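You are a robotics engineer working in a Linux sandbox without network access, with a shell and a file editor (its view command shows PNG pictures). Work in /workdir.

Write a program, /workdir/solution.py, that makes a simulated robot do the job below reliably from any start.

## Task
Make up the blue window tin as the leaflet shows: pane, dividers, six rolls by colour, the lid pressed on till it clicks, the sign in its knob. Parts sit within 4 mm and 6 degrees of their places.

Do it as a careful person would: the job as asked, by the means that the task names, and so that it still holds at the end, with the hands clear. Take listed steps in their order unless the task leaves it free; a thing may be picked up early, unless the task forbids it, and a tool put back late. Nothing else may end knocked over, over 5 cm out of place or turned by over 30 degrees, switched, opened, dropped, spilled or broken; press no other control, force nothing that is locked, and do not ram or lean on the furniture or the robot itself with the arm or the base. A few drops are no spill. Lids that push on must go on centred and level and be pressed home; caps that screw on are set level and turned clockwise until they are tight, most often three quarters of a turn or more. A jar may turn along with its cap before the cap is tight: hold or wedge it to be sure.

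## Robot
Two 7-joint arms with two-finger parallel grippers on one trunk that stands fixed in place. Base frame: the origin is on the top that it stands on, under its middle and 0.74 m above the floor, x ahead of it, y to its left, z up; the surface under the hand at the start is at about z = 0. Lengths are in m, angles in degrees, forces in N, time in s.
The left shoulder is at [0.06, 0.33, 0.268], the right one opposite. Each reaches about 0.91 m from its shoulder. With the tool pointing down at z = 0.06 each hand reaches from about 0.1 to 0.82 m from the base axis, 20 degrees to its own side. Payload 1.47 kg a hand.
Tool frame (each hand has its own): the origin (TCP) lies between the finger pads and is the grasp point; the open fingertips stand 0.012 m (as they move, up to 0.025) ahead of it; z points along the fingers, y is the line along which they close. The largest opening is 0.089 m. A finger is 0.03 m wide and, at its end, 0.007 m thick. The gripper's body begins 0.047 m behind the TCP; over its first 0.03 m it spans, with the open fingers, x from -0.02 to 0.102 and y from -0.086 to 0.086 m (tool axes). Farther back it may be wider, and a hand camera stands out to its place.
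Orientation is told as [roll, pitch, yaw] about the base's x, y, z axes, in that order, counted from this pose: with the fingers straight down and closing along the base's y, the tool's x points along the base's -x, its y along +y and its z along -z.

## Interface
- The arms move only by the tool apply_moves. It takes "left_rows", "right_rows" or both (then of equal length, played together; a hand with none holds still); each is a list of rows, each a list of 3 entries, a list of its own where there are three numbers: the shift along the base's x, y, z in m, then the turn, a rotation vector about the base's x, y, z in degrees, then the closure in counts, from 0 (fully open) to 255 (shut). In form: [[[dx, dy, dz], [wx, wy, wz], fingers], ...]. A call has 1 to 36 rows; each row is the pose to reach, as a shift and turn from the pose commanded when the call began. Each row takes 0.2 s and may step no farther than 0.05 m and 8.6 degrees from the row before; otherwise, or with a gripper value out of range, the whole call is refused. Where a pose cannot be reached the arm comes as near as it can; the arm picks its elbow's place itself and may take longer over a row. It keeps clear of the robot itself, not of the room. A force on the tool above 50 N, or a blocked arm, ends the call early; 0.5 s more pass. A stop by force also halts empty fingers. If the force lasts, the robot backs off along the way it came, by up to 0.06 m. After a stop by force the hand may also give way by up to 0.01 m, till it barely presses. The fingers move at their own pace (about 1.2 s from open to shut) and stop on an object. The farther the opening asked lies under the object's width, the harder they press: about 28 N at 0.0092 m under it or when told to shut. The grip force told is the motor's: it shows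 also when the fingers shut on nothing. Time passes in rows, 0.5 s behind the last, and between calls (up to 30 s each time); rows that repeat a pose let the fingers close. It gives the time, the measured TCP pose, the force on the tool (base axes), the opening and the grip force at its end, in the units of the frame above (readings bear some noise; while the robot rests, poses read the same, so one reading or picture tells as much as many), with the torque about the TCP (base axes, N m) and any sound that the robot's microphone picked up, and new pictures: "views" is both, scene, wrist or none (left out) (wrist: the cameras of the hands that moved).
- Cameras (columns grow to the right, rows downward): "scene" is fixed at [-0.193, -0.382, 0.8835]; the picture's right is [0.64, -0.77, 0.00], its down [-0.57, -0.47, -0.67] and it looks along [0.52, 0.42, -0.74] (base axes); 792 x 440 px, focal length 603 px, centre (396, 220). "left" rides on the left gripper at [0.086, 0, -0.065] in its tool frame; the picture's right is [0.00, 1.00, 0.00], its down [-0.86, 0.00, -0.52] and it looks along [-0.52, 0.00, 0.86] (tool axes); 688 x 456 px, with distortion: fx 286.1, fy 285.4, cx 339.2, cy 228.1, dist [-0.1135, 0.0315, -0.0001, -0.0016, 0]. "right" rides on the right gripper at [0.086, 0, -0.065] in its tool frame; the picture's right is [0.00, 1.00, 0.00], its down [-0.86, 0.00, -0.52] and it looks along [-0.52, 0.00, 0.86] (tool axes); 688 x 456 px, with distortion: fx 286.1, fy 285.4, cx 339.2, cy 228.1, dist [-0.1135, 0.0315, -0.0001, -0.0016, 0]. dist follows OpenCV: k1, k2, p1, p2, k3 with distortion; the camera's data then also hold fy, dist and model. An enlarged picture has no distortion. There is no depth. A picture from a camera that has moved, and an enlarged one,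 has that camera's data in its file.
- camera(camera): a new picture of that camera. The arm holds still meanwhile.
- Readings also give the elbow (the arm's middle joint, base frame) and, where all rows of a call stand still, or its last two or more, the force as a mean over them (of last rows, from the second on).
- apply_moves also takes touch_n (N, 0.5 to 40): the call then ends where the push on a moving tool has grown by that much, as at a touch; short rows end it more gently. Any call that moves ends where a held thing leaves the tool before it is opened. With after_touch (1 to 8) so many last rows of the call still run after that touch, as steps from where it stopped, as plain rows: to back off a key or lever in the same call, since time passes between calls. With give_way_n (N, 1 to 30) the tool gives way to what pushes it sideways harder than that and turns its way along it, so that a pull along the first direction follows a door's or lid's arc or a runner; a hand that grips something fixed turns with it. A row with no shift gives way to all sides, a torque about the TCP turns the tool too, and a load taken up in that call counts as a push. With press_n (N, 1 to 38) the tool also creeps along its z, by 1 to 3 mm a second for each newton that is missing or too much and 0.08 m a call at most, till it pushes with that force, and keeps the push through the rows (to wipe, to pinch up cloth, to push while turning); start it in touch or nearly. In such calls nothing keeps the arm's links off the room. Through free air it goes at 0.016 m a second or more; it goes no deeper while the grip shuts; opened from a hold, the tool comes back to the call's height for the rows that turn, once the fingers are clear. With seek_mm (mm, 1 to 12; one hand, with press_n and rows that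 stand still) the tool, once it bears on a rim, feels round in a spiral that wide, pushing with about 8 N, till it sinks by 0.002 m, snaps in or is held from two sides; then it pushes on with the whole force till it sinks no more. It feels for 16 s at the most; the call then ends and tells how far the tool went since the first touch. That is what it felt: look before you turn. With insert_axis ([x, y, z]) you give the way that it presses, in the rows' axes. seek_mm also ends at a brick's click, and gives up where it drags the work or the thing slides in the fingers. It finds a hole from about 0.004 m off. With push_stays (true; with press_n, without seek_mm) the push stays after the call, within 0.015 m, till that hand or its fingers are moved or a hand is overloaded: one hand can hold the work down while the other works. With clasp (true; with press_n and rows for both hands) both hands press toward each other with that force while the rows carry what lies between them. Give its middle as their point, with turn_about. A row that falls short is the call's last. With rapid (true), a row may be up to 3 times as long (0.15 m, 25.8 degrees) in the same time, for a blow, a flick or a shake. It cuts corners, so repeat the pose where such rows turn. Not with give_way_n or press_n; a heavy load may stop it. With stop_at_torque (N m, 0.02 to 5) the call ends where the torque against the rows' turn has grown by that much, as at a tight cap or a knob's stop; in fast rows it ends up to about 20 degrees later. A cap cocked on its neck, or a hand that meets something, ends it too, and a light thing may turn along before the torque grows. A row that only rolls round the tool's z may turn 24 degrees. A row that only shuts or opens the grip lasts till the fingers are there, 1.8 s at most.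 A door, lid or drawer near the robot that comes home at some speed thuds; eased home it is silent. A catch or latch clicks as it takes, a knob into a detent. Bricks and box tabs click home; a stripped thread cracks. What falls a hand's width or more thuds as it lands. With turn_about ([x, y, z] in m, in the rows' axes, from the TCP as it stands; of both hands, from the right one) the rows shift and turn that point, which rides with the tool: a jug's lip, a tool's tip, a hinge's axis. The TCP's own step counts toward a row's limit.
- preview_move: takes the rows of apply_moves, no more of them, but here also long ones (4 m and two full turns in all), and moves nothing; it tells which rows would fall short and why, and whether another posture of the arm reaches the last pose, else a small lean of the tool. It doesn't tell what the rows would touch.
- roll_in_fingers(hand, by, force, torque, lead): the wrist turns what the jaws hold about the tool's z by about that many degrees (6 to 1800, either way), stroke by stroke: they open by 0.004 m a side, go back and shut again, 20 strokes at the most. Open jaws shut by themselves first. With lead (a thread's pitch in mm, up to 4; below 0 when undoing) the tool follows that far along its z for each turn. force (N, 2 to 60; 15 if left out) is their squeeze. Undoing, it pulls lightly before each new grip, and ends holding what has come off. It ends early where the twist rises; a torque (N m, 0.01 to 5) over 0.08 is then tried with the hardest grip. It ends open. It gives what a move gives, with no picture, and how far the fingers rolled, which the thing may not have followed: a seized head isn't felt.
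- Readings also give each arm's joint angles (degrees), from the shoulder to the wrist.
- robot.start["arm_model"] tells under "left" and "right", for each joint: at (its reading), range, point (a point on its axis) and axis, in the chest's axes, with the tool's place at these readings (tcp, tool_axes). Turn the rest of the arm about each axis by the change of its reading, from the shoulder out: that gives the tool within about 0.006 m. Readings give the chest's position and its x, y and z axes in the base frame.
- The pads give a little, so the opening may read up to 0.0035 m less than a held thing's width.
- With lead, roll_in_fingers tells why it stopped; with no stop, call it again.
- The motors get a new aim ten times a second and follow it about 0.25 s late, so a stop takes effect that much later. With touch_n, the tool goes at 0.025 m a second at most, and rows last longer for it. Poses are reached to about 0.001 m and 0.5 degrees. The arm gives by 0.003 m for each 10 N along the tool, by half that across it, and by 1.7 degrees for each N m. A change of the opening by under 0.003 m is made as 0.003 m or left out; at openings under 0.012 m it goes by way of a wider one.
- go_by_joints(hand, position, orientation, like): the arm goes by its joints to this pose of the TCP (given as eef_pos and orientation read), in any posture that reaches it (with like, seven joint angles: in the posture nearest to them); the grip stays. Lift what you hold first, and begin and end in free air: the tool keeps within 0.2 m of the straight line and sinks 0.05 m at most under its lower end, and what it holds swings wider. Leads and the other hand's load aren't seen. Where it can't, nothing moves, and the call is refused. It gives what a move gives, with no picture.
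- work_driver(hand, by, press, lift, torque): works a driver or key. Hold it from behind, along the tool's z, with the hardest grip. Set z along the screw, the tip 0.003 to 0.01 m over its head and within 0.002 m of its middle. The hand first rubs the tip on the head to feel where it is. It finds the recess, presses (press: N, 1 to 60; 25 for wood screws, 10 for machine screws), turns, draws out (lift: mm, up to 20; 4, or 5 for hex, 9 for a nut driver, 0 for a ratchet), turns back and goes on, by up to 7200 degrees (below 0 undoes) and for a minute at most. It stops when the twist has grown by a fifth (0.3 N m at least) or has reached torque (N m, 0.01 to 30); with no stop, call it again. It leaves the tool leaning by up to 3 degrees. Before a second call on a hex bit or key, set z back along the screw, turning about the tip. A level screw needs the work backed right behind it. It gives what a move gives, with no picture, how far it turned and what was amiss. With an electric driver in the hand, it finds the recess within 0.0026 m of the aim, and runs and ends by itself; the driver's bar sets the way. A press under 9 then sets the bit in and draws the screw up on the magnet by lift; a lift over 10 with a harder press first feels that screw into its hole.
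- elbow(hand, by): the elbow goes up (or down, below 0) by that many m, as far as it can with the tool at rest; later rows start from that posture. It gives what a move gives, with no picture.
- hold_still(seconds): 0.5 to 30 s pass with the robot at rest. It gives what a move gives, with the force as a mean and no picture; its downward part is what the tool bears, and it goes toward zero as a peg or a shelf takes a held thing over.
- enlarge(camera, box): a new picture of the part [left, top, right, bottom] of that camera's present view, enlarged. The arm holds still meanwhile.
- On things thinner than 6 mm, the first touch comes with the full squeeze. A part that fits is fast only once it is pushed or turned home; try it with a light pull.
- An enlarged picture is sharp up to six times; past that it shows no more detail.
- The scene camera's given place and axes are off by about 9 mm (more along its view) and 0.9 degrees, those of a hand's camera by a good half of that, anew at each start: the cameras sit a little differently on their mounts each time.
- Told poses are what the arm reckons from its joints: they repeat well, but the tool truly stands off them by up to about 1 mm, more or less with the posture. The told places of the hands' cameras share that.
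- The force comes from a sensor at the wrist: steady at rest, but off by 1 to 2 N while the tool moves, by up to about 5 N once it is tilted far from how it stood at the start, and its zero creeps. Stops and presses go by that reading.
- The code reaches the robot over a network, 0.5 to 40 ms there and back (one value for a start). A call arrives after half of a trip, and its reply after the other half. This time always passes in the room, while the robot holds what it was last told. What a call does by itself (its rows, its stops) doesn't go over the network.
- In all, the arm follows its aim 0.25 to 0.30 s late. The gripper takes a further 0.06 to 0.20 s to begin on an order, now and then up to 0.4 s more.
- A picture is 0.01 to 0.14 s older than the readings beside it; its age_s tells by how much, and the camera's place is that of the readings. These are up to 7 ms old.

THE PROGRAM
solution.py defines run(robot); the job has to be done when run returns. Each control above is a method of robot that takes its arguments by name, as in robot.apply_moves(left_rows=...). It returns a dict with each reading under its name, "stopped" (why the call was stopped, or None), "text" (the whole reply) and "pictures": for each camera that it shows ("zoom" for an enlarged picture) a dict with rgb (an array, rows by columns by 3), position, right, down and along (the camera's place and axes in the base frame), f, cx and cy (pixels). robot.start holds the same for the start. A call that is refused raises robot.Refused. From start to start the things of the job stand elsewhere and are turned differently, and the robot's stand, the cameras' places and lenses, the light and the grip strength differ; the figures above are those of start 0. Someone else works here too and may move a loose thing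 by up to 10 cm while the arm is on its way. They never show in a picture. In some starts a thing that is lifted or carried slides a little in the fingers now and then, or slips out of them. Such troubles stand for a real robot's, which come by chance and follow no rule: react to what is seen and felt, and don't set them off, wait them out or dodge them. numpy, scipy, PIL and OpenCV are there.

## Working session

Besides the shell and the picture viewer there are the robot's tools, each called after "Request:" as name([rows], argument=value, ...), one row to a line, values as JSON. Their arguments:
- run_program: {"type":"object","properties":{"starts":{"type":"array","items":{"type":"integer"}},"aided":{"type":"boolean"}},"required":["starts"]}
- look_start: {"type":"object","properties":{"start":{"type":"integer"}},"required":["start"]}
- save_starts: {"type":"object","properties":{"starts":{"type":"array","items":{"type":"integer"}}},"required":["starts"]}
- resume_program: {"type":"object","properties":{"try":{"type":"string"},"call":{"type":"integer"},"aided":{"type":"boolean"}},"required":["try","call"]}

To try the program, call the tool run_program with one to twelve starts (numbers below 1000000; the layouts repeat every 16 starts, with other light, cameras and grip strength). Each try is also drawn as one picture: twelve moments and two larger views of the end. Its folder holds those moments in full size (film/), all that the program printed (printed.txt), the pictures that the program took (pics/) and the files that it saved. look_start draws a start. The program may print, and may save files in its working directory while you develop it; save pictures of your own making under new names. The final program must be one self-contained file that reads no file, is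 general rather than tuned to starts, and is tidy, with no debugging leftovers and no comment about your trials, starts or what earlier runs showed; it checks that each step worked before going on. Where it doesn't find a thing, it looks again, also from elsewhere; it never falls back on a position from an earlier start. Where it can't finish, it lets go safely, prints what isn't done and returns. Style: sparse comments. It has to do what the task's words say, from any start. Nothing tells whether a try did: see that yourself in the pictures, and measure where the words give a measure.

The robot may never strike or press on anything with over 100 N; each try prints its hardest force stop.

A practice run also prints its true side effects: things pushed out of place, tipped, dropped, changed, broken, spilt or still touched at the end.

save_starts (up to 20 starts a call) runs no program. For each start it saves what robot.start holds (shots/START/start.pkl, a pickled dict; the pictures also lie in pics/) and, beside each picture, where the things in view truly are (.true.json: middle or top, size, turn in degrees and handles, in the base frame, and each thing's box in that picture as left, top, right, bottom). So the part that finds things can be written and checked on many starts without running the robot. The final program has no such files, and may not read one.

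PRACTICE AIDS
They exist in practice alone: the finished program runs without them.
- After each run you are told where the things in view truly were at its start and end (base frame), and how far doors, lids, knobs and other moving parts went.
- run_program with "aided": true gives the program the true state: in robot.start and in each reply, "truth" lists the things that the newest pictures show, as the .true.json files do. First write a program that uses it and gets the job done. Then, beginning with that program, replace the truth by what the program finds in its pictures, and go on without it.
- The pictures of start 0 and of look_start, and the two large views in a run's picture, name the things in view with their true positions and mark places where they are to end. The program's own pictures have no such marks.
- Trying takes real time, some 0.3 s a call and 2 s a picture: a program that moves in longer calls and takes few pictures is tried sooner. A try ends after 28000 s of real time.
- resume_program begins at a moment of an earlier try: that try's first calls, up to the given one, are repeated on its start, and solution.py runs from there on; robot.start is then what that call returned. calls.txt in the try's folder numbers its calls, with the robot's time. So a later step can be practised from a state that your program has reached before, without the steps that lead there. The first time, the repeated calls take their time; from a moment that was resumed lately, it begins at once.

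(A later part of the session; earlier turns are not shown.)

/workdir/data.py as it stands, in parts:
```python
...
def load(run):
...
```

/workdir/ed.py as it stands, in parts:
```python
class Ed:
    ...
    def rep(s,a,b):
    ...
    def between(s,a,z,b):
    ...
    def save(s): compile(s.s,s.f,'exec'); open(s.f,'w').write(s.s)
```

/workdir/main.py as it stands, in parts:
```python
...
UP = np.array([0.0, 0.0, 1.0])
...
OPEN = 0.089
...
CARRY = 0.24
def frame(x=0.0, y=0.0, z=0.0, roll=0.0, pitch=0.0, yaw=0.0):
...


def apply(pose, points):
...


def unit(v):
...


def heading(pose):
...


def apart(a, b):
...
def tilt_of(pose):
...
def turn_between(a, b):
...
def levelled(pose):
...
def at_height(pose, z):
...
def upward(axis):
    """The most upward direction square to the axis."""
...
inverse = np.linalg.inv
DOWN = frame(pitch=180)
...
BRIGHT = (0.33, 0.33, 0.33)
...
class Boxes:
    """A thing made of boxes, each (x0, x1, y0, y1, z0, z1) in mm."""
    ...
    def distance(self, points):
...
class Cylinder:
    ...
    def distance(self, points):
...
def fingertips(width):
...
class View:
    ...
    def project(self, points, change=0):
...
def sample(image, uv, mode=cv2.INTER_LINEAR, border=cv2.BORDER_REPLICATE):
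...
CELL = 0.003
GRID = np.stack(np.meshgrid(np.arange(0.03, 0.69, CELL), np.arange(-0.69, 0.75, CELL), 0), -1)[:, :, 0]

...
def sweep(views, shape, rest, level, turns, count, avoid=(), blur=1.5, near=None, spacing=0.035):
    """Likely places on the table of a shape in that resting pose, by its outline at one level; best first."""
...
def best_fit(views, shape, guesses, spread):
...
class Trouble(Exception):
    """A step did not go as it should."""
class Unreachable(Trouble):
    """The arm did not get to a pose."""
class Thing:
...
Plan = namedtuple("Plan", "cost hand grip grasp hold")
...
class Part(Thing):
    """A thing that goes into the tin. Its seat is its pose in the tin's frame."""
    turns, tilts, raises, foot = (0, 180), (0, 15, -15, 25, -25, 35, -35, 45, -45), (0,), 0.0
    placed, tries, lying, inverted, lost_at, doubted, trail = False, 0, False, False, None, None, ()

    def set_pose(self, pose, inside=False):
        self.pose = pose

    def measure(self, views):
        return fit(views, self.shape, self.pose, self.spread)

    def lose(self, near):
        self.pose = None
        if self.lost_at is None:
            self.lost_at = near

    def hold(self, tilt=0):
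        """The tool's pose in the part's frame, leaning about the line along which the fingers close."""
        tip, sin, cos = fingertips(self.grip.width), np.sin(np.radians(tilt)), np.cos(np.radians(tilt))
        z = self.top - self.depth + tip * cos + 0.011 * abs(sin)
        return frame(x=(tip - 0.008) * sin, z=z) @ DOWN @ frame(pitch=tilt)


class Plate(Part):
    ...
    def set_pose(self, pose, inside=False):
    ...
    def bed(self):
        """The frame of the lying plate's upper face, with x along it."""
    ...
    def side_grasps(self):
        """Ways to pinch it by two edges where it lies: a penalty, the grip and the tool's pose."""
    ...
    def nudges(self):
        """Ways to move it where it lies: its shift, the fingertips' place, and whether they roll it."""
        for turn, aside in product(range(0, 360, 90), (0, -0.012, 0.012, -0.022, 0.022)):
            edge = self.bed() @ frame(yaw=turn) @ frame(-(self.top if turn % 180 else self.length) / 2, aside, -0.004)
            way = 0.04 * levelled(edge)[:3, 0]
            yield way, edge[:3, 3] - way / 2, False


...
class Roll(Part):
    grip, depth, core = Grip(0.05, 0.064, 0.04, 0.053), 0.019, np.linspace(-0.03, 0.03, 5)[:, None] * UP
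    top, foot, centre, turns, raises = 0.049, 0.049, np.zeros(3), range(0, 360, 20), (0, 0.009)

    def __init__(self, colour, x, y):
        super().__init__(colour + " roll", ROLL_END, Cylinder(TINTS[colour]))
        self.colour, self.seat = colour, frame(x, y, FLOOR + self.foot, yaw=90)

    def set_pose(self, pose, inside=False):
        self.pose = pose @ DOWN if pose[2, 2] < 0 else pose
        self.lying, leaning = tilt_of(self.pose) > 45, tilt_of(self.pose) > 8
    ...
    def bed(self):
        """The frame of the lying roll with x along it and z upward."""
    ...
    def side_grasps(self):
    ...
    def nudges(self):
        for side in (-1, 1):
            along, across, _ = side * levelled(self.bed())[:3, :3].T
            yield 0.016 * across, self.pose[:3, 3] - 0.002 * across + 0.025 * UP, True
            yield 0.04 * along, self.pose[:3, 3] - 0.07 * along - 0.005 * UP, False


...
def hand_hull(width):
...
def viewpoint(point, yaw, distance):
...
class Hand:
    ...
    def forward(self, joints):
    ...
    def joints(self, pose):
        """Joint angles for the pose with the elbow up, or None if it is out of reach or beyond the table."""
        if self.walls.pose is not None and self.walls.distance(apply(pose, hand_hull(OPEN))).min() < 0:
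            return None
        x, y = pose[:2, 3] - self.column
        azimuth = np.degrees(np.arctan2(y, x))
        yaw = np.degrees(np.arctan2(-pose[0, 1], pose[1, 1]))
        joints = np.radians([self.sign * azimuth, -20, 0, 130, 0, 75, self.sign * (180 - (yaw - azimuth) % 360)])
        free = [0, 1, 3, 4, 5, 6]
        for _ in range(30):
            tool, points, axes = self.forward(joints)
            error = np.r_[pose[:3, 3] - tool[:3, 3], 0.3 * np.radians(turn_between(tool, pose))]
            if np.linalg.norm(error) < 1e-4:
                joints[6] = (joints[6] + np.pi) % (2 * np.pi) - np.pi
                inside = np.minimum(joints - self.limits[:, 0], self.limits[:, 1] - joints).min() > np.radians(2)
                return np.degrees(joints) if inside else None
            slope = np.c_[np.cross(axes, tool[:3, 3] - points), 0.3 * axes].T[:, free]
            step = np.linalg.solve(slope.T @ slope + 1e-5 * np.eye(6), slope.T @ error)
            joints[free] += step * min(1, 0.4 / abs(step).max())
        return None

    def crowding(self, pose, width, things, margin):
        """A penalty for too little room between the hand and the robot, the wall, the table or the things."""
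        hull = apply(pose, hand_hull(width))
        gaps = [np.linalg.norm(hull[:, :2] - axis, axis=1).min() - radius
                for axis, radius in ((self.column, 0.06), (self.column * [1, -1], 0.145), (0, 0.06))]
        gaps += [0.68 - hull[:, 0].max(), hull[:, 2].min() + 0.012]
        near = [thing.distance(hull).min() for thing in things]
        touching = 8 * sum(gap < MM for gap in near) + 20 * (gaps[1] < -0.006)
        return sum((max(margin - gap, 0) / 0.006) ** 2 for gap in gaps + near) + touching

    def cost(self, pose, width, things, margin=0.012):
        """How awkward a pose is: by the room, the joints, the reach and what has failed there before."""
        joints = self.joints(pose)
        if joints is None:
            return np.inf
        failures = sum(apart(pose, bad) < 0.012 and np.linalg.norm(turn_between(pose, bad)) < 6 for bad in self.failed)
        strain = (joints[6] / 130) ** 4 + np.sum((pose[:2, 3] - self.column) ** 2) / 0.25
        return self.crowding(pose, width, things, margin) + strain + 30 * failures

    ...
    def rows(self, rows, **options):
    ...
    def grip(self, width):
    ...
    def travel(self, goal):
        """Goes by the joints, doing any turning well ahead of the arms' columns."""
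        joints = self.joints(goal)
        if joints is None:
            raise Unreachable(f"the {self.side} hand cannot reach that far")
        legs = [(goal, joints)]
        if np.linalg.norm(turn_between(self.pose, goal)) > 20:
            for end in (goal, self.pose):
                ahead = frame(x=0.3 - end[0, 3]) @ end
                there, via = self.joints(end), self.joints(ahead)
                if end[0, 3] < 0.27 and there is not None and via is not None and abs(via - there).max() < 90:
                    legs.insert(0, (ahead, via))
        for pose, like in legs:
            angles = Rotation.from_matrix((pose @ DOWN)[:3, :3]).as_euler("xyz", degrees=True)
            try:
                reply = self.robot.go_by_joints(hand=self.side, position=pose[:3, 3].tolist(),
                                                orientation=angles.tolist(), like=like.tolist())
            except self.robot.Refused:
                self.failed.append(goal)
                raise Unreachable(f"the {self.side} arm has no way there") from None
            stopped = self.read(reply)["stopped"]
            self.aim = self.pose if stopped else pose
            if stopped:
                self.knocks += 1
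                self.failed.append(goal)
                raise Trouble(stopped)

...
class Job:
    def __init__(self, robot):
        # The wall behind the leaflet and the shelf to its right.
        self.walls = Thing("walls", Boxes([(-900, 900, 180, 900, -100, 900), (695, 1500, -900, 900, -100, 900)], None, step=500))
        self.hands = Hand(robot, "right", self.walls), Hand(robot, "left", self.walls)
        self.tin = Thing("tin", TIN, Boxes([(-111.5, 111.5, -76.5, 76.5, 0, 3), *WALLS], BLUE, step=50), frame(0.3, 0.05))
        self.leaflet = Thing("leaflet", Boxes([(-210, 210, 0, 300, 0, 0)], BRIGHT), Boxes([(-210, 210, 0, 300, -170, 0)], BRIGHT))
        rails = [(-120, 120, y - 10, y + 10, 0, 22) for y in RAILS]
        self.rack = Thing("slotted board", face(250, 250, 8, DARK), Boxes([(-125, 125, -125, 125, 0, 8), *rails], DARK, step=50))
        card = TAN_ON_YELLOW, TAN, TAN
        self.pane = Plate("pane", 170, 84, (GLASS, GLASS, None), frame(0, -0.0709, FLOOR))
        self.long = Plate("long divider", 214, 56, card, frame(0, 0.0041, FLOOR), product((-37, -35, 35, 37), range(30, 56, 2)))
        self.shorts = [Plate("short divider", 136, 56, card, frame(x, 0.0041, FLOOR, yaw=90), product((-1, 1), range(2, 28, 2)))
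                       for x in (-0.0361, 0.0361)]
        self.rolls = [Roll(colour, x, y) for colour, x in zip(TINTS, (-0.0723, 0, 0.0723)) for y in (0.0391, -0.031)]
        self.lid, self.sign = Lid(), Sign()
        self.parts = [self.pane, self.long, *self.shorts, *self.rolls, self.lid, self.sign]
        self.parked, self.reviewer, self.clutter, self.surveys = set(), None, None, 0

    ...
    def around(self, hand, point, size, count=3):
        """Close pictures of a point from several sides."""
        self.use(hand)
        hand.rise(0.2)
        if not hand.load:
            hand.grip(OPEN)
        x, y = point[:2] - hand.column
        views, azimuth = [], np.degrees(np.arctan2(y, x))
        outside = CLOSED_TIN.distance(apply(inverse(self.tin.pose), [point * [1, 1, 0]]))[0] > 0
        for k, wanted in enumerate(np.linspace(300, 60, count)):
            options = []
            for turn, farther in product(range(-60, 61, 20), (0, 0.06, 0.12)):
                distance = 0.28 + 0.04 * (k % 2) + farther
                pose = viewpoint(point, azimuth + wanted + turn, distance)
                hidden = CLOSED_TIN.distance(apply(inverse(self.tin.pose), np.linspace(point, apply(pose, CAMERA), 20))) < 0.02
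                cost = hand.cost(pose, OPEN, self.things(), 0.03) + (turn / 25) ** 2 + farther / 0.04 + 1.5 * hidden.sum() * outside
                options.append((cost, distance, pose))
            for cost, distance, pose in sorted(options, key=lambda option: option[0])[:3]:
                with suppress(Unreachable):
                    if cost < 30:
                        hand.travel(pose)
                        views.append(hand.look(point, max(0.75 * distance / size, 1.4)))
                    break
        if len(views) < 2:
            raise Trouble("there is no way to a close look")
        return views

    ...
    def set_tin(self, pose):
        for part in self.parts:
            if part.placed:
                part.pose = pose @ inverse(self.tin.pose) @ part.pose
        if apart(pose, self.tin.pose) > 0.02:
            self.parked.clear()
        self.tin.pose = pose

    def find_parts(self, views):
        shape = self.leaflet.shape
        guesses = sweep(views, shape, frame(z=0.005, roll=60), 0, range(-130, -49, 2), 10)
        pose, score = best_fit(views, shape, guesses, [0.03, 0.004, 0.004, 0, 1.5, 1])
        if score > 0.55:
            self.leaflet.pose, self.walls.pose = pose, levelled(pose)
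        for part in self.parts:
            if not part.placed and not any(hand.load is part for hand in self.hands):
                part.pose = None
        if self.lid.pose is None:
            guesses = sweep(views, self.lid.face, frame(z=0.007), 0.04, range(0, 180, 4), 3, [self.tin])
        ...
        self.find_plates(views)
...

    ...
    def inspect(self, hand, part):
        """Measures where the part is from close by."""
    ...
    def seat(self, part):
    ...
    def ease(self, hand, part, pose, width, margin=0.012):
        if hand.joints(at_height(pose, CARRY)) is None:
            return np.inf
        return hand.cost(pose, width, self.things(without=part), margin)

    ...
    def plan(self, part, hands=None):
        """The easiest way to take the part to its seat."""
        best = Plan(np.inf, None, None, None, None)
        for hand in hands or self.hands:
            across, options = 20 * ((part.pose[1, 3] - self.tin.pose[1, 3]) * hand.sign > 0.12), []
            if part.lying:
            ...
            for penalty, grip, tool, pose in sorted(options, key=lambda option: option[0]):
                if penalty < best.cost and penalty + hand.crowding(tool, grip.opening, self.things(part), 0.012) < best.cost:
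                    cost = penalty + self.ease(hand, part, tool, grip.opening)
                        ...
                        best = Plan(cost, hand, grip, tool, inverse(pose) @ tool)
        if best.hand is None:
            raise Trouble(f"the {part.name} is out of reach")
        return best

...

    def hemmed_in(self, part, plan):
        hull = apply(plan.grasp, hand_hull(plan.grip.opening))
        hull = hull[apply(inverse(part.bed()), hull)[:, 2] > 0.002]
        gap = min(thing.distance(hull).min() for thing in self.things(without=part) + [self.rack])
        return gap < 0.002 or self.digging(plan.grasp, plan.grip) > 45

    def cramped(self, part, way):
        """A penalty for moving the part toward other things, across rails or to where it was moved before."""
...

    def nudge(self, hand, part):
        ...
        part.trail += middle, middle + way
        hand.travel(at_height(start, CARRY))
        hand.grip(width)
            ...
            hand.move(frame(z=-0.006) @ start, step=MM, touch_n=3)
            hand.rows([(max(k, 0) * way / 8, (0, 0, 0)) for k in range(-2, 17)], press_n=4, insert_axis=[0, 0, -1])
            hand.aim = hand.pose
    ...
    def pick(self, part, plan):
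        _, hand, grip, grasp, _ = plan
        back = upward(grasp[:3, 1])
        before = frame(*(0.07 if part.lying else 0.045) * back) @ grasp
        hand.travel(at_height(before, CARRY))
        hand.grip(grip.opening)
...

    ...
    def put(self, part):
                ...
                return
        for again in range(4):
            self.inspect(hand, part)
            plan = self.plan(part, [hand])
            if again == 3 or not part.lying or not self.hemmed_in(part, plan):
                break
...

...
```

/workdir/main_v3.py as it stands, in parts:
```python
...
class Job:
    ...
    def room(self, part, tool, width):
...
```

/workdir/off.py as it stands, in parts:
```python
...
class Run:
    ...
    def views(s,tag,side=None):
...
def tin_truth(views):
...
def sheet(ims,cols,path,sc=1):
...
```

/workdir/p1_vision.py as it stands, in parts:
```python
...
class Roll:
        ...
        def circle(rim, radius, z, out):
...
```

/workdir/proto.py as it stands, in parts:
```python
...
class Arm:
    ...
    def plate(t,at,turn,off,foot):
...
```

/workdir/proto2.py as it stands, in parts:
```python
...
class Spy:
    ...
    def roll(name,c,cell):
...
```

```bash
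cd /workdir && cat off.py && cat > t40.py <<'E'
from off import *
import main
from main import *
ims=[]
for r in ['029_start339','029_start348','029_start350','029_start351','029_start352','029_start353','029_start354','024_start336','024_start338']:
    R=Run(r); R.m=[e for e in R.m if e['n']<30]
    vs=R.views('')
    T=[t for e in R.m for t in (e['truth'] or []) if 'leaflet' in t['name']][0]
    F=frame(*T['centre'][:2],0,yaw=T['yaw'])@frame(y=-.075)
    v=vs[1]; im=v.picture['rgb'].copy()
    for pts in ([(x,.195,0) for x in np.arange(-.2,.8,.05)],[(.695,y,0) for y in np.arange(-.5,.2,.05)]):
        for u in v.project(apply(F,pts)): cv2.circle(im,(int(u[0]),int(u[1])),2,(255,0,0),-1)
    cv2.putText(im,r[-3:],(5,22),0,.7,(255,0,0),2); ims.append(im)
sheet(ims,3,'v/a.png',.7)
E
python3 t40.py
```

```text
import data,pickle,os,re,time
from main import *
np.set_printoptions(suppress=True,linewidth=200,precision=2)
class Run:
    def __init__(s,name):
        s.name=name; s.m=data.load(name); f=f'runs/{name}/mount.pkl'
        s.mount=pickle.load(open(f,'rb')) if os.path.exists(f) else {k:np.zeros(6) for k in ('left','right')}
    def views(s,tag,side=None):
        out=[]
        for e in s.m:
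            if re.search(tag,e['tag']) and side in (None,e['side']) and e['side']!='scene':
                k=e['side']; st=e['state']; v=View(dict(e,rgb=data.rgb(e)),s.mount[k],frame(*st[k+'_eef_pos'],*st[k+'_orientation'])@DOWN,st[k+'_width']); v.e=e; out.append(v)
        return out
def truths(views,name):
    out=[]
    for v in views:
        for t in v.e['truth'] or []:
            if name in t['name'] and all(np.linalg.norm(np.subtract(t['centre'],o['centre']))>0.02 for o in out): out.append(t)
    return out
def tin_truth(views):
    t=truths(views,'window tin')[0]; return frame(*t['centre'][:2],0,yaw=t['yaw'])@frame(y=-0.0015)
def diff(a,b):
    d=inverse(a)@b; return np.r_[d[:3,3]*1000,Rotation.from_matrix(d[:3,:3]).as_rotvec(degrees=True)]
def draw(view,items,k=1):
    im=cv2.resize(view.picture['rgb'],None,fx=k,fy=k,interpolation=cv2.INTER_CUBIC)
    for shape,pose,*col in items:
        for u in view.outline(shape,pose)[1]: cv2.circle(im,tuple(int(round(a)) for a in (u+.5)*k-.5),1,col[0] if col else (255,0,0),-1)
    return im
def sheet(ims,cols,path,sc=1):
    h=max(i.shape[0] for i in ims); w=max(i.shape[1] for i in ims); S=np.zeros((h*-(-len(ims)//cols),w*cols,3),np.uint8)
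    for n,i in enumerate(ims): S[n//cols*h:n//cols*h+i.shape[0],n%cols*w:n%cols*w+i.shape[1]]=i if i.ndim==3 else i[...,None]
    cv2.imwrite(path,cv2.resize(S,None,fx=sc,fy=sc,interpolation=cv2.INTER_AREA)[...,::-1])
```

View /workdir/v/a.png

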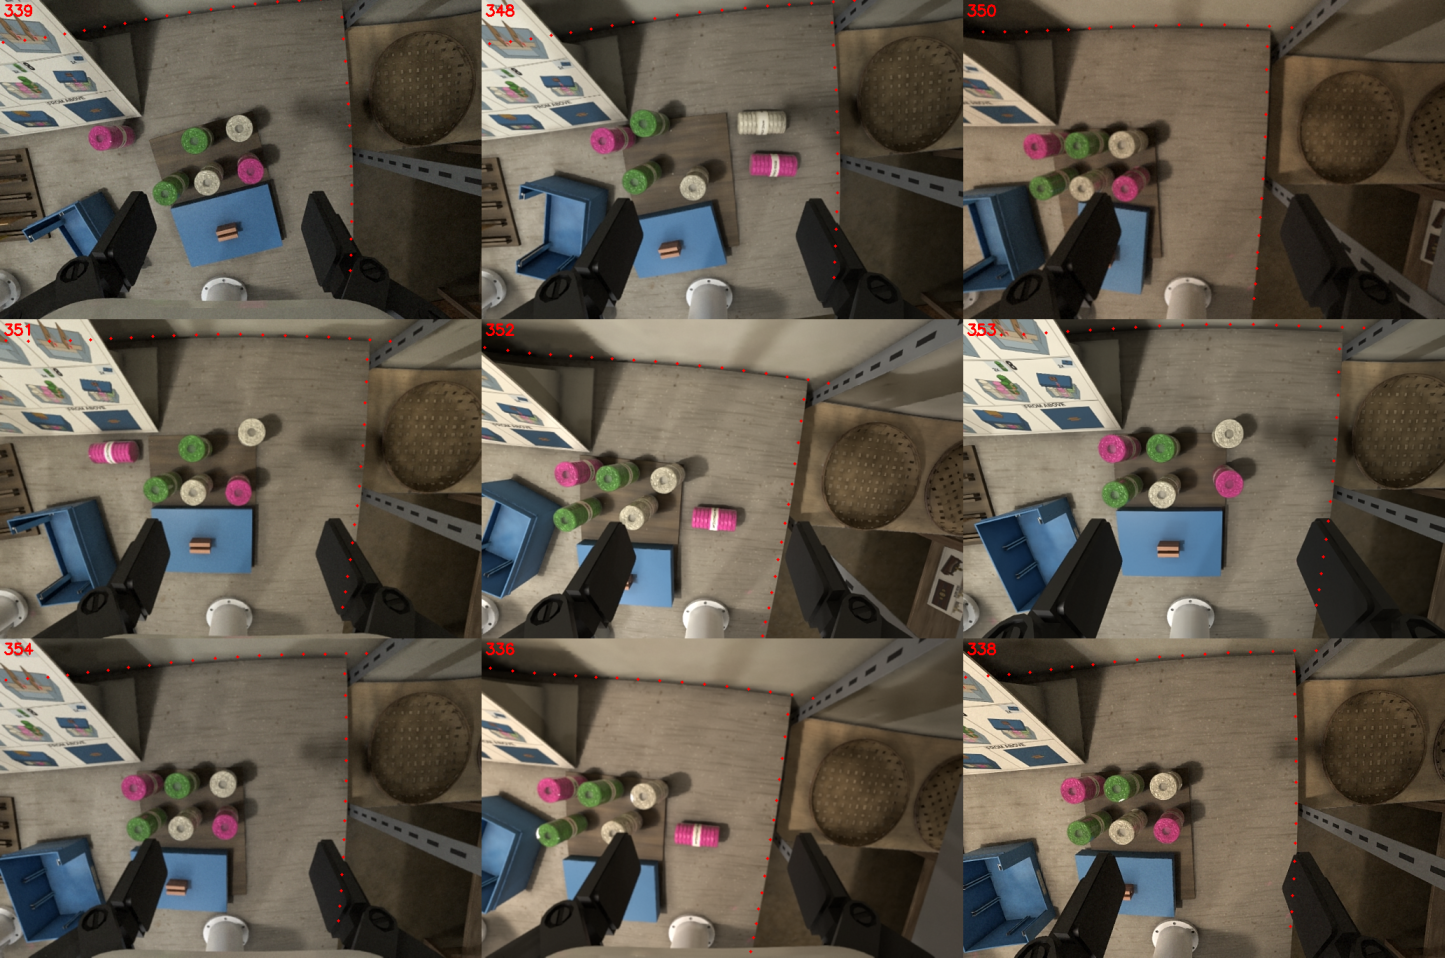

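```bash
cd /workdir && cat > t41.py <<'E'
from off import *
import glob
seen=set()
for d in sorted(glob.glob('runs/029*')+glob.glob('runs/024*')+glob.glob('runs/022*')+glob.glob('runs/025*'),reverse=True):
    r=d.split('/')[1]; k=int(r[-3:])%16
    if k in seen: continue
    seen.add(k)
    R=Run(r); R.m=[e for e in R.m if e['n']<30]
    try: vs=R.views('overview')
    except Exception as e: print(r,e); continue
    shape=Boxes([(-210, 210, 0, 300, 0, 0)], BRIGHT)
    g=sweep(vs, shape, frame(z=0.005, roll=60), 0, range(-130, -49, 2), 10)
    pose,score=best_fit(vs, shape, g, [0.03, 0.004, 0.004, 0, 1.5, 1])
    F=at_height(levelled(pose),0); out=[]
    for v,xs in ((vs[2],(.3,.4)),(vs[1],(.5,.65)),(vs[6],(-.3,-.45))):
        for x in xs:
            ys=np.arange(.15,.25,.001)
            P=np.array([[(x+dx,y,0) for y in ys] for dx in np.arange(-.02,.02,.002)])
            s=sample(v.log,v.project(apply(F,P))).mean((0,2)); out.append(int(ys[s.argmin()]*1000))
    print(k,r,round(score,2),round(heading(F),1),out)
E
python3 t41.py; cat t38.py | head -30; cat resbuild.py; cat droptail.py; cat dropbuild.sh
```

```text
3 029_start355 0.91 -83.0 [213, 213, 214, 249, 212, 213]
2 029_start354 0.96 -86.3 [214, 213, 213, 214, 211, 212]
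1 029_start353 0.86 -89.1 [211, 210, 211, 210, 154, 183]
0 029_start352 0.98 -95.9 [214, 215, 214, 215, 249, 246]
15 029_start351 0.84 -89.7 [212, 213, 211, 212, 153, 207]
14 029_start350 0.78 -90.0 [212, 209, 211, 209, 241, 209]
12 029_start348 0.89 -83.7 [213, 213, 212, 212, 214, 214]
13 025_start349 0.99 -95.8 [214, 215, 215, 216, 249, 150]
11 025_start347 0.85 -84.6 [213, 212, 211, 211, 213, 213]
10 025_start346 0.95 -93.8 [216, 215, 214, 212, 151, 164]
9 025_start345 0.82 -88.3 [219, 210, 212, 212, 249, 204]
6 025_start342 0.9 -84.9 [214, 214, 215, 215, 213, 212]
5 025_start341 0.95 -87.0 [213, 214, 213, 213, 190, 206]
4 025_start340 0.95 -83.4 [160, 214, 214, 214, 213, 213]
8 024_start344 0.91 -87.8 [150, 211, 212, 211, 155, 185]
7 024_start343 0.78 -92.2 [211, 209, 211, 208, 155, 186]
from off import *
import glob,sys
G=np.stack(np.meshgrid(np.arange(-.21,.21,.0015),np.arange(.3,0,-.0015),0),-1)[:,:,0]
ims={}
for r in sorted(glob.glob('runs/02[24]*')+glob.glob('runs/019*')+glob.glob('runs/021*')):
    k=int(r[-3:])%16
    if k in ims: continue
    R=Run(r[5:]); R.m=R.m[:8]; V=R.views('')
    L=truths(V,'leaflet')[0]; F=frame(*L['centre'][:2],0.005,yaw=L['yaw'])@frame(y=-.096,roll=60)
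    v=max(V,key=lambda v:v.sees(v.project(apply(F,G))).mean())
    im=sample(v.picture['rgb'],v.project(apply(F,G)),border=cv2.BORDER_CONSTANT).copy()
    cv2.putText(im,str(k),(240,14),0,.5,(255,0,0),1); ims[k]=im
sheet([ims[k] for k in sorted(ims)],4,'v/a.png',1.2)
# resbuild.py "placed idx" "todo idx" "x,y lost"
import sys,pickle,numpy as np
s=pickle.load(open('shots/0/start.pkl','rb'))
pics={k:{a:float(s['pictures'][k][a]) for a in ('f','cx','cy')} for k in ('left','right')}
tail=f'''
_init0 = _Spy.__init__
def _init1(s, robot):
    _init0(s, robot)
    s.start.update({{k: v for k, v in robot.hold_still(seconds=0.5).items() if k not in ('truth', 'pictures')}})
    s.start.setdefault('arm_model', {s['arm_model']!r}); s.last = s.start
    s.start['pictures'] = {{k: dict(v, rgb=np.zeros((456, 688, 3))) for k, v in {pics!r}.items()}}
_Spy.__init__ = _init1
_begin, _work = Job.begin, Job.work
def _b(j):
    j.recover()
    for h in j.hands: h.closure = 1.0
    fp = j.find_parts
    def first(views):
        for k in {sys.argv[1]}: p = j.parts[k]; p.set_pose(j.seat(p), True); p.placed = True
        del j.find_parts; fp(views)
    j.find_parts = first
    _begin(j)
    todo = [j.parts[k] for k in {sys.argv[2]}]; lost = frame({sys.argv[3]})
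    todo.sort(key=lambda p: -1 if p.pose is None else apart(p.pose, lost)); todo = todo[:1]; todo[0].lost_at = lost
    Job.next_part = lambda j: next((p for p in todo if not p.placed and p.tries < 2), None)
Job.begin = _b
'''
open('solution.py','w').write(open('main.py').read()+open('devtail.py').read()+tail)

_MODES = MODES_HERE
_travel, _work = Hand.travel, Job.work
def _dropping(self, goal):
    rnd = _S['rnd']
    if self.load in _S['drop'] and any('set_in' in t for t in _S['spy'].tag):
        part = self.load; _S['drop'].remove(part)
        f = rnd.uniform(0.25, 1) ** 2
        mid = np.eye(4); mid[:3, :3] = Rotation.from_rotvec(f * turn_between(self.aim, goal), degrees=True).as_matrix() @ self.aim[:3, :3]
        mid[:3, 3] = self.aim[:3, 3] + f * (goal - self.aim)[:3, 3]
        with suppress(Unreachable): _travel(self, mid)
        shut = self.closure; self.load = None; self.grip(self.held.width + 0.012); self.stay(6); self.closure = shut; self.stay(4)
        _log('DROP', part.name, '%.2f' % f, _p(self.pose))
        self.load = part; self.stay(1)
    _travel(self, goal)
Hand.travel = _dropping
def _some(self):
    rnd = _S['rnd'] = np.random.default_rng(int(abs(self.hands[0].robot.start['pictures']['left']['rgb'].sum())))
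    mode = rnd.choice(_MODES); _log('MODE', mode)
    pick = lambda parts, n: [parts[k] for k in rnd.permutation(len(parts))[:n]]
    if mode == 'plates': todo = self.parts[:4]; drop = pick(todo, 2); todo = todo[:max(map(todo.index, drop)) + 1]
    if mode == 'top': todo = self.parts[-2:]; drop = list(todo)
    if mode == 'sign': todo = self.parts[-2:]; drop = todo[1:]
    if mode == 'rolls': drop = sorted(pick(self.rolls, 2), key=self.parts.index); todo = self.parts[1:4] + drop
    _S['drop'] = drop
    def nxt(j):
        part = next((p for p in todo if not p.placed), None)
        return None if part is None or part.tries > 4 else part
    Job.next_part = nxt
    _work(self)
    _log('RESULT', [(p.name, p.tries, bool(p.placed)) for p in todo])
Job.work = _some
cat main.py devtail.py droptail.py | sed "s/MODES_HERE/$1/" > solution.py
```

```bash
cd /workdir && cat > t42.py <<'E'
from off import *
s=pickle.load(open('shots/0/start.pkl','rb'))
class R: start=s
j=Job(R); h=j.hands[1]
print(np.degrees(h.limits))
for p in (frame(.344,.452,.24,51,0,-93)@DOWN, frame(.38,.452,.08,51,0,-93)@DOWN,frame(.344,.452,.24,0,0,-93)@DOWN,frame(.344,.452,.24,-51,0,87)@DOWN, frame(.22,.36,.24,0,0,90)@DOWN, frame(.265,.33,.07,0,0,90)@DOWN):
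    q=h.joints(p); print(q)
    if q is not None: print(h.forward(np.radians(q))[1].round(3).tolist())
E
python3 t42.py; grep -n "REFUSED" runs/02[2-9]*/log.txt | cut -c1-150 | head -20
```

```text
[[-175.  175.]
 [-116.  118.]
 [-175.  175.]
 [  -3.  181.]
 [-175.  175.]
 [ -95.  178.]
 [-175.  175.]]
[-38.17 -67.72   0.   178.32  53.17  39.73  15.41]
[[0.06, 0.33, 0.268], [0.06, 0.33, 0.268], [-0.153, 0.162, 0.379], [-0.138, 0.175, 0.428], [0.136, 0.39, 0.38], [0.136, 0.39, 0.38], [0.228, 0.458, 0.334]]
[-29.71 -14.22   0.   168.9  127.48  31.95 -64.11]
[[0.06, 0.33, 0.268], [0.06, 0.33, 0.268], [-0.003, 0.294, 0.552], [0.042, 0.319, 0.565], [0.23, 0.427, 0.288], [0.23, 0.427, 0.288], [0.264, 0.458, 0.174]]
[-23.27 -32.56   0.   144.56   0.01  68.01  63.72]
[[0.06, 0.33, 0.268], [0.06, 0.33, 0.268], [-0.085, 0.268, 0.515], [-0.044, 0.285, 0.543], [0.274, 0.422, 0.487], [0.274, 0.422, 0.487], [0.344, 0.452, 0.39]]
[ -38.17  -67.73    0.    178.34   53.17   39.73 -164.59]
[[0.06, 0.33, 0.268], [0.06, 0.33, 0.268], [-0.153, 0.162, 0.379], [-0.138, 0.175, 0.428], [0.136, 0.39, 0.38], [0.136, 0.39, 0.38], [0.228, 0.458, 0.334]]
[ -10.67  -70.03    0.    161.39    0.     88.65 -100.67]
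[[0.06, 0.33, 0.268], [0.06, 0.33, 0.268], [-0.211, 0.279, 0.368], [-0.193, 0.282, 0.417], [0.145, 0.346, 0.487], [0.145, 0.346, 0.487], [0.22, 0.36, 0.39]]
None
runs/022_start327/log.txt:88:  1022   REFUSED #520 go_by_joints right [0.217 0.208 0.24 ] [  -0.   15. -104.] it found no way there; nothing moved
runs/022_start327/log.txt:89:  1022   REFUSED #521 go_by_joints right [0.217 0.208 0.24 ] [  -0.   15. -104.] it found no way there; nothing moved
runs/022_start327/log.txt:90:  1022   REFUSED #522 go_by_joints right [0.217 0.208 0.24 ] [  -0.   15. -104.] it found no way there; nothing moved
runs/022_start328/log.txt:47:   656   REFUSED #353 go_by_joints left [ 0.176 -0.178  0.24 ] [  0.  -0. 101.] it found no way there; nothing moved
runs/022_start328/log.txt:48:   656   REFUSED #354 go_by_joints left [ 0.176 -0.178  0.24 ] [  0.  -0. 101.] it found no way there; nothing moved
runs/022_start328/log.txt:49:   656   REFUSED #355 go_by_joints left [ 0.176 -0.178  0.24 ] [  0.  -0. 101.] it found no way there; nothing moved
runs/022_start329/log.txt:1:    48   REFUSED #35 go_by_joints left [ 0.293 -0.242  0.337] [  0.   0. 128.] it found no way there; nothing moved
runs/024_start344/log.txt:54:   762   REFUSED #411 go_by_joints left [ 0.175 -0.176  0.24 ] [  0.  -0. 102.] it found no way there; nothing moved
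runs/024_start344/log.txt:55:   762   REFUSED #412 go_by_joints left [ 0.175 -0.176  0.24 ] [  0.  -0. 102.] it found no way there; nothing moved
runs/024_start344/log.txt:56:   762   REFUSED #413 go_by_joints left [ 0.175 -0.176  0.24 ] [  0.  -0. 102.] it found no way there; nothing moved
runs/025_start342/log.txt:3:    67   REFUSED #45 go_by_joints left [ 0.318 -0.259  0.234] [   0.   -0. -131.] it found no way there; nothing moved
runs/025_start342/log.txt:4:    67   REFUSED #46 go_by_joints left [ 0.331 -0.275  0.234] [   0.   -0. -151.] it found no way there; nothing moved
runs/025_start342/log.txt:5:    67   REFUSED #47 go_by_joints left [ 0.301 -0.248  0.234] [   0.   -0. -111.] it found no way there; nothing moved
runs/025_start342/log.txt:6:    67   REFUSED #48 go_by_joints left [ 0.35  -0.265  0.269] [   0.   -0. -151.] it found no way there; nothing moved
runs/025_start345/log.txt:2:    52   REFUSED #35 go_by_joints left [ 0.294 -0.243  0.337] [  0.  -0. 128.] it found no way there; nothing moved
runs/029_start350/log.txt:13:   252   REFUSED #153 go_by_joints left [0.344 0.452 0.24 ] [ 51.   0. -93.] it found no way there; nothing moved
runs/029_start350/log.txt:18:   286   REFUSED #177 go_by_joints left [0.344 0.452 0.24 ] [ 51.   0. -93.] it found no way there; nothing moved
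runs/029_start350/log.txt:23:   320   REFUSED #201 go_by_joints left [0.344 0.452 0.24 ] [ 51.   0. -93.] it found no way there; nothing moved
runs/029_start350/log.txt:28:   353   REFUSED #225 go_by_joints left [0.344 0.452 0.24 ] [ 51.   0. -93.] it found no way there; nothing moved
runs/029_start350/log.txt:33:   387   REFUSED #249 go_by_joints left [0.344 0.452 0.24 ] [ 51.   0. -93.] it found no way there; nothing moved
```

```bash
cd /workdir && cat ed.py && cat > e1.py <<'E'
from ed import Ed
e=Ed()
e.rep("np.arange(0.03, 0.69, CELL)","np.arange(0.03, 0.8, CELL)")
e.rep('''        if self.walls.pose is not None and self.walls.distance(apply(pose, hand_hull(OPEN))).min() < 0:
''','''        if self.walls.distance(apply(pose, hand_hull(OPEN))).min() < 0.004:
''')
e.rep('''    def crowding(self, pose, width, things, margin):
        """A penalty for too little room between the hand and the robot, the wall, the table or the things."""
''','''    def inward(self, pose):
        """The pose drawn back from the walls to where the hand is free to turn."""
        beyond = np.maximum((inverse(self.walls.pose) @ pose)[:3, 3] - (0.55, 0.06, np.inf), 0)
        return frame(*-self.walls.pose[:3, :3] @ beyond) @ pose

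    def crowding(self, pose, width, things, margin=0.012):
        """A penalty for too little room between the hand and the robot, the table or the things."""
''')
e.rep("gaps += [0.68 - hull[:, 0].max(), hull[:, 2].min() + 0.012]","gaps.append(hull[:, 2].min() + 0.012)")
e.rep("hand.crowding(tool, grip.opening, self.things(part), 0.012)","hand.crowding(tool, grip.opening, self.things(part))")
e.rep('''        failures = sum(apart(pose, bad) < 0.012 and np.linalg.norm(turn_between(pose, bad)) < 6 for bad in self.failed)
''','''        near = [bad for bad in self.failed if apart(pose, bad) < 0.012 + 0.07 * abs(pose[2, 1])]
        failures = sum(np.linalg.norm(turn_between(pose, bad)) < 6 for bad in near)
''')
e.between('''        """Goes by the joints, doing any turning well ahead''','''        for pose, like in legs:''','''        """Goes by the joints, swinging and turning only well away from the walls and the arms' columns."""
        joints = self.joints(goal)
        if joints is None:
            raise Unreachable(f"the {self.side} hand cannot reach that far")
        legs, turning = [(goal, joints)], np.linalg.norm(turn_between(self.pose, goal)) > 20
        for end in (goal, self.pose):
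            clear = self.inward(frame(x=0.3 - end[0, 3]) @ end if turning and end[0, 3] < 0.3 else end)
            if apart(clear, end) > 0.03:
                there, via = self.joints(end), self.joints(clear)
                if there is not None and via is not None and abs(via - there).max() < 90:
                    legs.insert(0, (clear, via))
''')
e.rep('''        # The wall behind the leaflet and the shelf to its right.
        self.walls = Thing("walls", Boxes([(-900, 900, 180, 900, -100, 900), (695, 1500, -900, 900, -100, 900)], None, step=500))
''','''        # The wall behind the leaflet and the shelf to its right; they are taken to be near until it is seen.
        walls = Boxes([(-900, 900, 214, 900, -100, 900), (695, 1500, -900, 900, -100, 900)], None, step=500)
        self.walls = Thing("walls", walls, pose=frame(0.45, yaw=-90))
''')
e.rep('''                pose = viewpoint(point, azimuth + wanted + turn, distance)
''','''                facing = viewpoint(point, azimuth + wanted + turn, distance)
                pose = hand.inward(facing)
''')
e.rep('''                cost = hand.cost(pose, OPEN, self.things(), 0.03) + (turn / 25) ** 2 + farther / 0.04 + 1.5 * hidden.sum() * outside
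                options.append((cost, distance, pose))
''','''                penalty = (turn / 25) ** 2 + farther / 0.04 + (apart(pose, facing) / 0.08) ** 2 + 1.5 * hidden.sum() * outside
                options.append((penalty + hand.cost(pose, OPEN, self.things(), 0.03), distance, pose))
''')
e.between('''    def find_parts(self, views):''','''        for part in self.parts:
            if not part.placed and not any''','''    def find_leaflet(self, views):
        guesses = sweep(views, self.leaflet.shape, frame(z=0.005, roll=60), 0, range(-130, -49, 2), 10, [self.walls])
        pose, score = best_fit(views, self.leaflet.shape, guesses, [0.03, 0.004, 0.004, 0, 1.5, 1])
        if score > 0.55:
            self.leaflet.pose, self.walls.pose = pose, levelled(pose)

    def find_parts(self, views):
        if self.leaflet.pose is None:
            self.find_leaflet(views)
''')
e.rep('''        if hand.joints(at_height(pose, CARRY)) is None:
            return np.inf
''','''        before = frame(*0.06 * upward(pose[:3, 1])) @ pose
        if any(hand.joints(at_height(before, z)) is None for z in np.linspace(CARRY, before[2, 3], 3)):
            return np.inf
''')
e.rep('''        """The easiest way to take the part to its seat."""
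        best = Plan(np.inf, None, None, None, None)
        for hand in hands or self.hands:
''','''        """The easiest way to take the part to its seat; it has no grasp if there is none."""
        hands = hands or self.hands
        best = Plan(np.inf, min(hands, key=lambda hand: hand.sign * part.pose[1, 3]), None, None, None)
        for hand in hands:
''')
e.rep('''        if best.hand is None:
            raise Trouble(f"the {part.name} is out of reach")
''','')
e.rep('''    def hemmed_in(self, part, plan):
''','''    def hemmed_in(self, part, plan):
        if plan.grasp is None:
            return True
''')
e.rep('''        _, hand, grip, grasp, _ = plan
''','''        _, hand, grip, grasp, _ = plan
        if grasp is None:
            raise Trouble(f"the {part.name} is out of reach")
''')
e.between('''    def cramped(self, part, way):''','''        hand.travel(at_height(start, CARRY))''','''    def cramped(self, plate, way):
        """A penalty for moving a lying plate toward other things or across rails."""
        core = apply(plate.pose, plate.core)
        beside = np.array([thing.distance(core + way + 0.02 * UP) for thing in self.things(without=plate)])
        rails = np.array([self.rack.distance(core + share * way) for share in (0.25, 0.5, 0.75, 1)])
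        inward = max(0.15 - apart(frame(*core.mean(0) + way), self.rack.pose), 0)
        return 1000 * (np.maximum(0.07 - beside, 0) ** 2).sum() + 3000 * np.maximum(-0.002 - rails, 0).sum() + 300 * inward

    def strokes(self, hand, roll, way):
        """How many more nudges after this one would bring a lying roll to where the fingers have room."""
        things, core, shifts = self.things(without=roll) + [self.rack], apply(roll.pose, roll.core), [way]
        for count in range(roll.patience):
            shifts = [shift for shift in shifts if min(thing.distance(core + shift).min() for thing in things) > 0.02]
            if any(hand.crowding(frame(*shift) @ tool, grip.opening, things) < 2 for shift, (_, grip, tool) in product(shifts, roll.side_grasps())):
                return count
            shifts = np.unique(np.round([shift + step for shift, (step, _, _) in product(shifts, roll.nudges())], 5), axis=0)
        return roll.patience + 3 * (len(shifts) == 0)

    def plan_nudge(self, hand, part):
        """The best way to move a lying part into the open: its shift, the tool's first pose and the opening."""
        middle, options = apply(part.pose, part.centre), []
        for way, pivot, radius in part.nudges():
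            width = 0.03 if radius else 0
            penalty = 8 * self.strokes(hand, part, way) if part in self.rolls else self.cramped(part, way)
            penalty += 30 * any(np.linalg.norm(middle + way - place) < 0.6 * np.linalg.norm(way) for place in part.trail)
            penalty += 100 * np.linalg.norm(np.cross(pivot - middle, unit(way)))
            for turn, tilt in product(range(90, 450, 180 if radius else 90), (0, 20, -20, 35, -35, 48, -48)):
                tips = frame(*pivot, yaw=heading(part.bed()) + turn) @ DOWN @ frame(pitch=tilt)
                shift = -0.3 * (way @ tips[:3, 0]) * tips[:3, 0] if radius else 0.0105 * abs(tips[2, 0]) * UP
                start = frame(*shift) @ tips @ frame(z=-radius - fingertips(width))
                cost = max(self.ease(hand, part, pose, width) + hand.crowding(pose, width, [self.rack], 0.008)
                           for pose in (start, frame(*way) @ start))
                options.append((penalty + cost + abs(tilt) / 4, way, start, width))
        cost, way, start, width = min(options, key=lambda option: option[0])
        if cost == np.inf:
            raise Trouble(f"the {part.name} is out of reach")
        return way, start, width

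    def nudge(self, hand, part):
        """Pushes or rolls a lying part with the fingertips, away from what it lies against."""
        way, start, width = self.plan_nudge(hand, part)
        middle = apply(part.pose, part.centre)
        part.trail += middle, middle + way
''')
e.rep("hand.rows([(max(k, 0) * way / 8, (0, 0, 0)) for k in range(-2, 17)], press_n=4, insert_axis=[0, 0, -1])",
      "hand.rows([(max(k, 0) * way / 16, (0, 0, 0)) for k in range(-2, 33)], press_n=5, insert_axis=[0, 0, -1])")
e.rep('''its shift, the fingertips' place, and whether they roll it."""''','''its shift, the fingertips' place, and the radius at which they roll it."""''')
e.rep("yield way, edge[:3, 3] - way / 2, False","yield way, edge[:3, 3] - way / 2, 0")
e.rep("yield 0.016 * across, self.pose[:3, 3] - 0.002 * across + 0.025 * UP, True","yield 0.016 * across, self.pose[:3, 3], 0.025")
e.rep("- 0.005 * UP, False","- 0.005 * UP, 0")
e.rep('''        for again in range(4):
            self.inspect(hand, part)
            plan = self.plan(part, [hand])
            if again == 3 or''','''        for nudges in range(part.patience + 1):
            self.inspect(hand, part)
            plan = self.plan(part, [hand])
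            if nudges == part.patience or''')
e.rep("    turns, tilts, raises, foot = (0, 180), (0, 15, -15, 25, -25, 35, -35, 45, -45), (0,), 0.0\n","    turns, tilts, raises, foot, patience = (0, 180), (0, 15, -15, 25, -25, 35, -35, 45, -45), (0,), 0.0, 3\n")
e.rep("top, foot, centre, turns, raises = 0.049, 0.049, np.zeros(3), range(0, 360, 20), (0, 0.009)","top, foot, centre, turns, raises, patience = 0.049, 0.049, np.zeros(3), range(0, 360, 20), (0, 0.009), 7")
e.save()
E
python3 e1.py && python3 -c "import main" && cat t39.py | head -40; grep -n "hand_over\|inspect:green\|review:green" runs/029_start352/log.txt | cut -c1-120 | tail -5; sed -n '585,595p' runs/029_start352/calls.txt | cut -c1-150
```

```text
class Ed:
    def __init__(s,f='/workdir/main.py'): s.f=f; s.s=open(f).read()
    def rep(s,a,b):
        assert s.s.count(a)==1,(s.s.count(a),a)
        s.s=s.s.replace(a,b)
    def between(s,a,z,b):
        assert s.s.count(a)==1,(s.s.count(a),a)
        i=s.s.index(a); k=s.s.index(z,i+len(a)); s.s=s.s[:i]+b+s.s[k:]
    def save(s): compile(s.s,s.f,'exec'); open(s.f,'w').write(s.s)
from off import *
import main
class Rob: start=pickle.load(open('shots/0/start.pkl','rb'))
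def job(run,lo,hi,placed):
    R=Run(run); R.m=[e for e in R.m if lo<=e['n']<=hi]; V=R.views('overview'); j=Job(Rob); j.tin.pose=tin_truth(V)
    for k in placed: p=j.parts[k]; p.set_pose(j.seat(p),True); p.placed=True
    j.find_parts(V); return j
def show(j,p,n=4):
    for k in range(n):
        t=time.time(); g=j.plan(p); h=p.lying and j.hemmed_in(p,g)
        print(p.name,g.hand.side,'cost %.0f dig %.0f'%(g.cost,j.digging(g.grasp,g.grip)),'tcp',g.grasp[:3,3]*1000,'tilt %.0f'%tilt_of(g.grasp@DOWN),'hemmed',h,'%.1fs'%(time.time()-t))
        if not h: break
        h=g.hand
        def stop(goal): print('  start above',goal[:2,3]*1000,'yaw %.0f tilt %.0f'%(heading(goal@DOWN),tilt_of(goal@DOWN))); raise Trouble
        h.travel=stop
        try: j.nudge(h,p)
        except Trouble: pass
        way=p.trail[-1]-p.trail[-2]; print('  way',way*1000); p.pose=frame(*way)@p.pose
j=job('025_start341',285,312,[1,2]); p=j.shorts[1]; p.set_pose(frame(.359,.3948,.0111,67.5,0,93.3)); show(j,p)
j=job('025_start349',228,255,[1,2,3]); p=[r for r in j.rolls if r.lying][0]; p.set_pose(frame(.2379,.0439,.0249,-176.4,88.4,176)); show(j,p)
136:  1485 review:green_roll #798 right 0.89 [314.3 149.4 0.0][0.0 0.0 151.8] vs truth [-0.5 -0.4 -0.0] tilt 0
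146:  1578 review:green_roll #847 left 0.9 [314.2 149.4 0.0][0.0 0.0 151.3] vs truth [-0.4 -0.3 -0.0] tilt 0
156:  1681 review:green_roll #901 right 0.9 [314.4 149.4 0.0][0.0 0.0 151.9] vs truth [-0.6 -0.4 -0.0] tilt 0
166:  1770 review:green_roll #950 left 0.88 [314.2 149.3 0.0][0.0 0.0 151.4] vs truth [-0.4 -0.2 0.0] tilt 0
176:  1872 review:green_roll #1004 right 0.9 [314.3 149.4 0.0][0.0 0.0 151.8] vs truth [-0.5 -0.3 -0.0] tilt 0
585 1106.3 s enlarge
586 1107.2 s go_by_joints
587 1110.3 s go_by_joints
588 1111.3 s hold_still
589 1111.3 s enlarge
590 1114.3 s go_by_joints
591 1115.3 s hold_still
592 1115.4 s enlarge
593 1118.0 s go_by_joints
594 1119.0 s hold_still
595 1119.1 s camera
```

```bash
cd /workdir && cat > t39.py <<'E'
from off import *
import main
class Rob: start=pickle.load(open('shots/0/start.pkl','rb'))
def job(run,lo,hi,placed):
    R=Run(run); R.m=[e for e in R.m if lo<=e['n']<=hi]; V=R.views('overview'); j=Job(Rob); j.tin.pose=tin_truth(V)
    for k in placed: p=j.parts[k]; p.set_pose(j.seat(p),True); p.placed=True
    t=time.time(); j.find_parts(V); print('==',run,len(V),'missing',[p.name for p in [j.leaflet]+j.parts if p.pose is None],'%.0fs'%(time.time()-t)); return j
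def show(j,p,n=6):
    for k in range(n):
        t=time.time(); g=j.plan(p); h=p.lying and j.hemmed_in(p,g)
        print(p.name,p.pose[:3,3]*1000,g.hand.side,'cost %.0f'%g.cost,g.grasp is not None and 'tilt %.0f'%tilt_of(g.grasp@DOWN),'hemmed',h,'%.1fs'%(time.time()-t))
        if not h: print('   ',g.grasp[:3,3]*1000,g.hand.joints(g.grasp)); break
        t=time.time(); way,s,w=j.plan_nudge(g.hand,p); m=apply(p.pose,p.centre); p.trail+=m,m+way
        print('  way',way*1000,'start',s[:3,3]*1000,'yaw %.0f tilt %.0f'%(heading(s@DOWN),tilt_of(s@DOWN)),'gap %.0f'%(1000*min(x.distance(apply(s,hand_hull(w))).min() for x in j.things(p))),'%.1fs'%(time.time()-t)); p.pose=frame(*way*1.2)@p.pose
if __name__=='__main__':
    j=job('029_start352',590,617,range(9)); p=[r for r in j.rolls if r.lying][0]; show(j,p)
    j=job('029_start351',407,433,range(6)); p=min([r for r in j.rolls if r.lying],key=lambda r:r.pose[1,3]); 
    for r in j.rolls:
        if r.lying and r is not p: r.pose=None
    show(j,p)
    j=job('029_start350',91,118,[]); p=j.pane; p.set_pose(frame(.4533,.4455,.021,-50.6,0,86.5)); show(j,p)
    j=job('025_start341',285,312,[1,2]); p=j.shorts[1]; p.set_pose(frame(.359,.3948,.0111,67.5,0,93.3)); show(j,p,3)
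    j=job('025_start349',228,255,[1,2,3]); p=[r for r in j.rolls if r.lying][0]; p.set_pose(frame(.2379,.0439,.0249,-176.4,88.4,176)); show(j,p)
E
python3 t39.py 2>&1 | grep -v Warn
```

```text
== 029_start352 8 missing [] 8s
green roll [ 688.92 -185.54   27.48] right cost inf False hemmed True 0.0s
  way [-15.89   1.88   0.  ] start [ 676.51 -184.07   75.  ] yaw -7 tilt 20 gap 13 0.4s
green roll [ 669.85 -183.28   27.48] right cost inf False hemmed True 0.0s
  way [-15.89   1.88   0.  ] start [ 657.44 -181.81   75.  ] yaw -7 tilt 20 gap 32 0.4s
green roll [ 650.78 -181.02   27.48] right cost 6 tilt 24 hemmed False 0.0s
    [ 647.55 -180.64   34.79] [ 13.24  32.41   0.   114.46 -37.82  13.11 145.47]
== 029_start351 8 missing [] 8s
pink roll [ 443.62 -279.13   36.49] right cost 5 tilt 24 hemmed False 0.0s
    [ 440.4  -279.61   43.8 ] [  6.03   3.08   0.   165.11  -4.73 -12.21  92.38]
== 029_start350 8 missing ['pane'] 8s
pane [453.3 445.5  21. ] left cost 6 tilt 52 hemmed False 0.3s
    [377.22 454.56  83.83] [-42.97  -9.4    0.   164.85  93.37  46.11 -46.34]
== 025_start341 8 missing ['short divider'] 7s
short divider [359.  394.8  11.1] right cost 98 tilt 32 hemmed True 0.4s
  way [-2.3  39.93  0.  ] start [380.27 299.32  42.  ] yaw -87 tilt 20 gap 33 6.6s
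short divider [356.24 442.72  11.1 ] left cost 44 tilt 45 hemmed True 0.9s
  way [-2.3  39.93  0.  ] start [377.02 355.77  39.91] yaw -87 tilt 0 gap 31 5.5s
short divider [353.47 490.64  11.1 ] left cost 4 tilt 13 hemmed False 4.2s
    [377.97 540.13  27.66] [-31.16   5.23   0.   154.58  32.76  10.78  30.4 ]
== 025_start349 8 missing [] 9s
white roll [237.9  43.9  24.9] right cost 13 tilt 12 hemmed True 0.0s
  way [-39.65   5.29   0.  ] start [307.28  34.64  44.9 ] yaw -98 tilt 0 gap 6 1.0s
white roll [190.32  50.25  24.9 ] right cost 1 tilt 2 hemmed False 0.0s
    [190.54  50.22  32.9 ] [  70.67    9.61    0.    142.88    3.35   27.87 -104.71]
```

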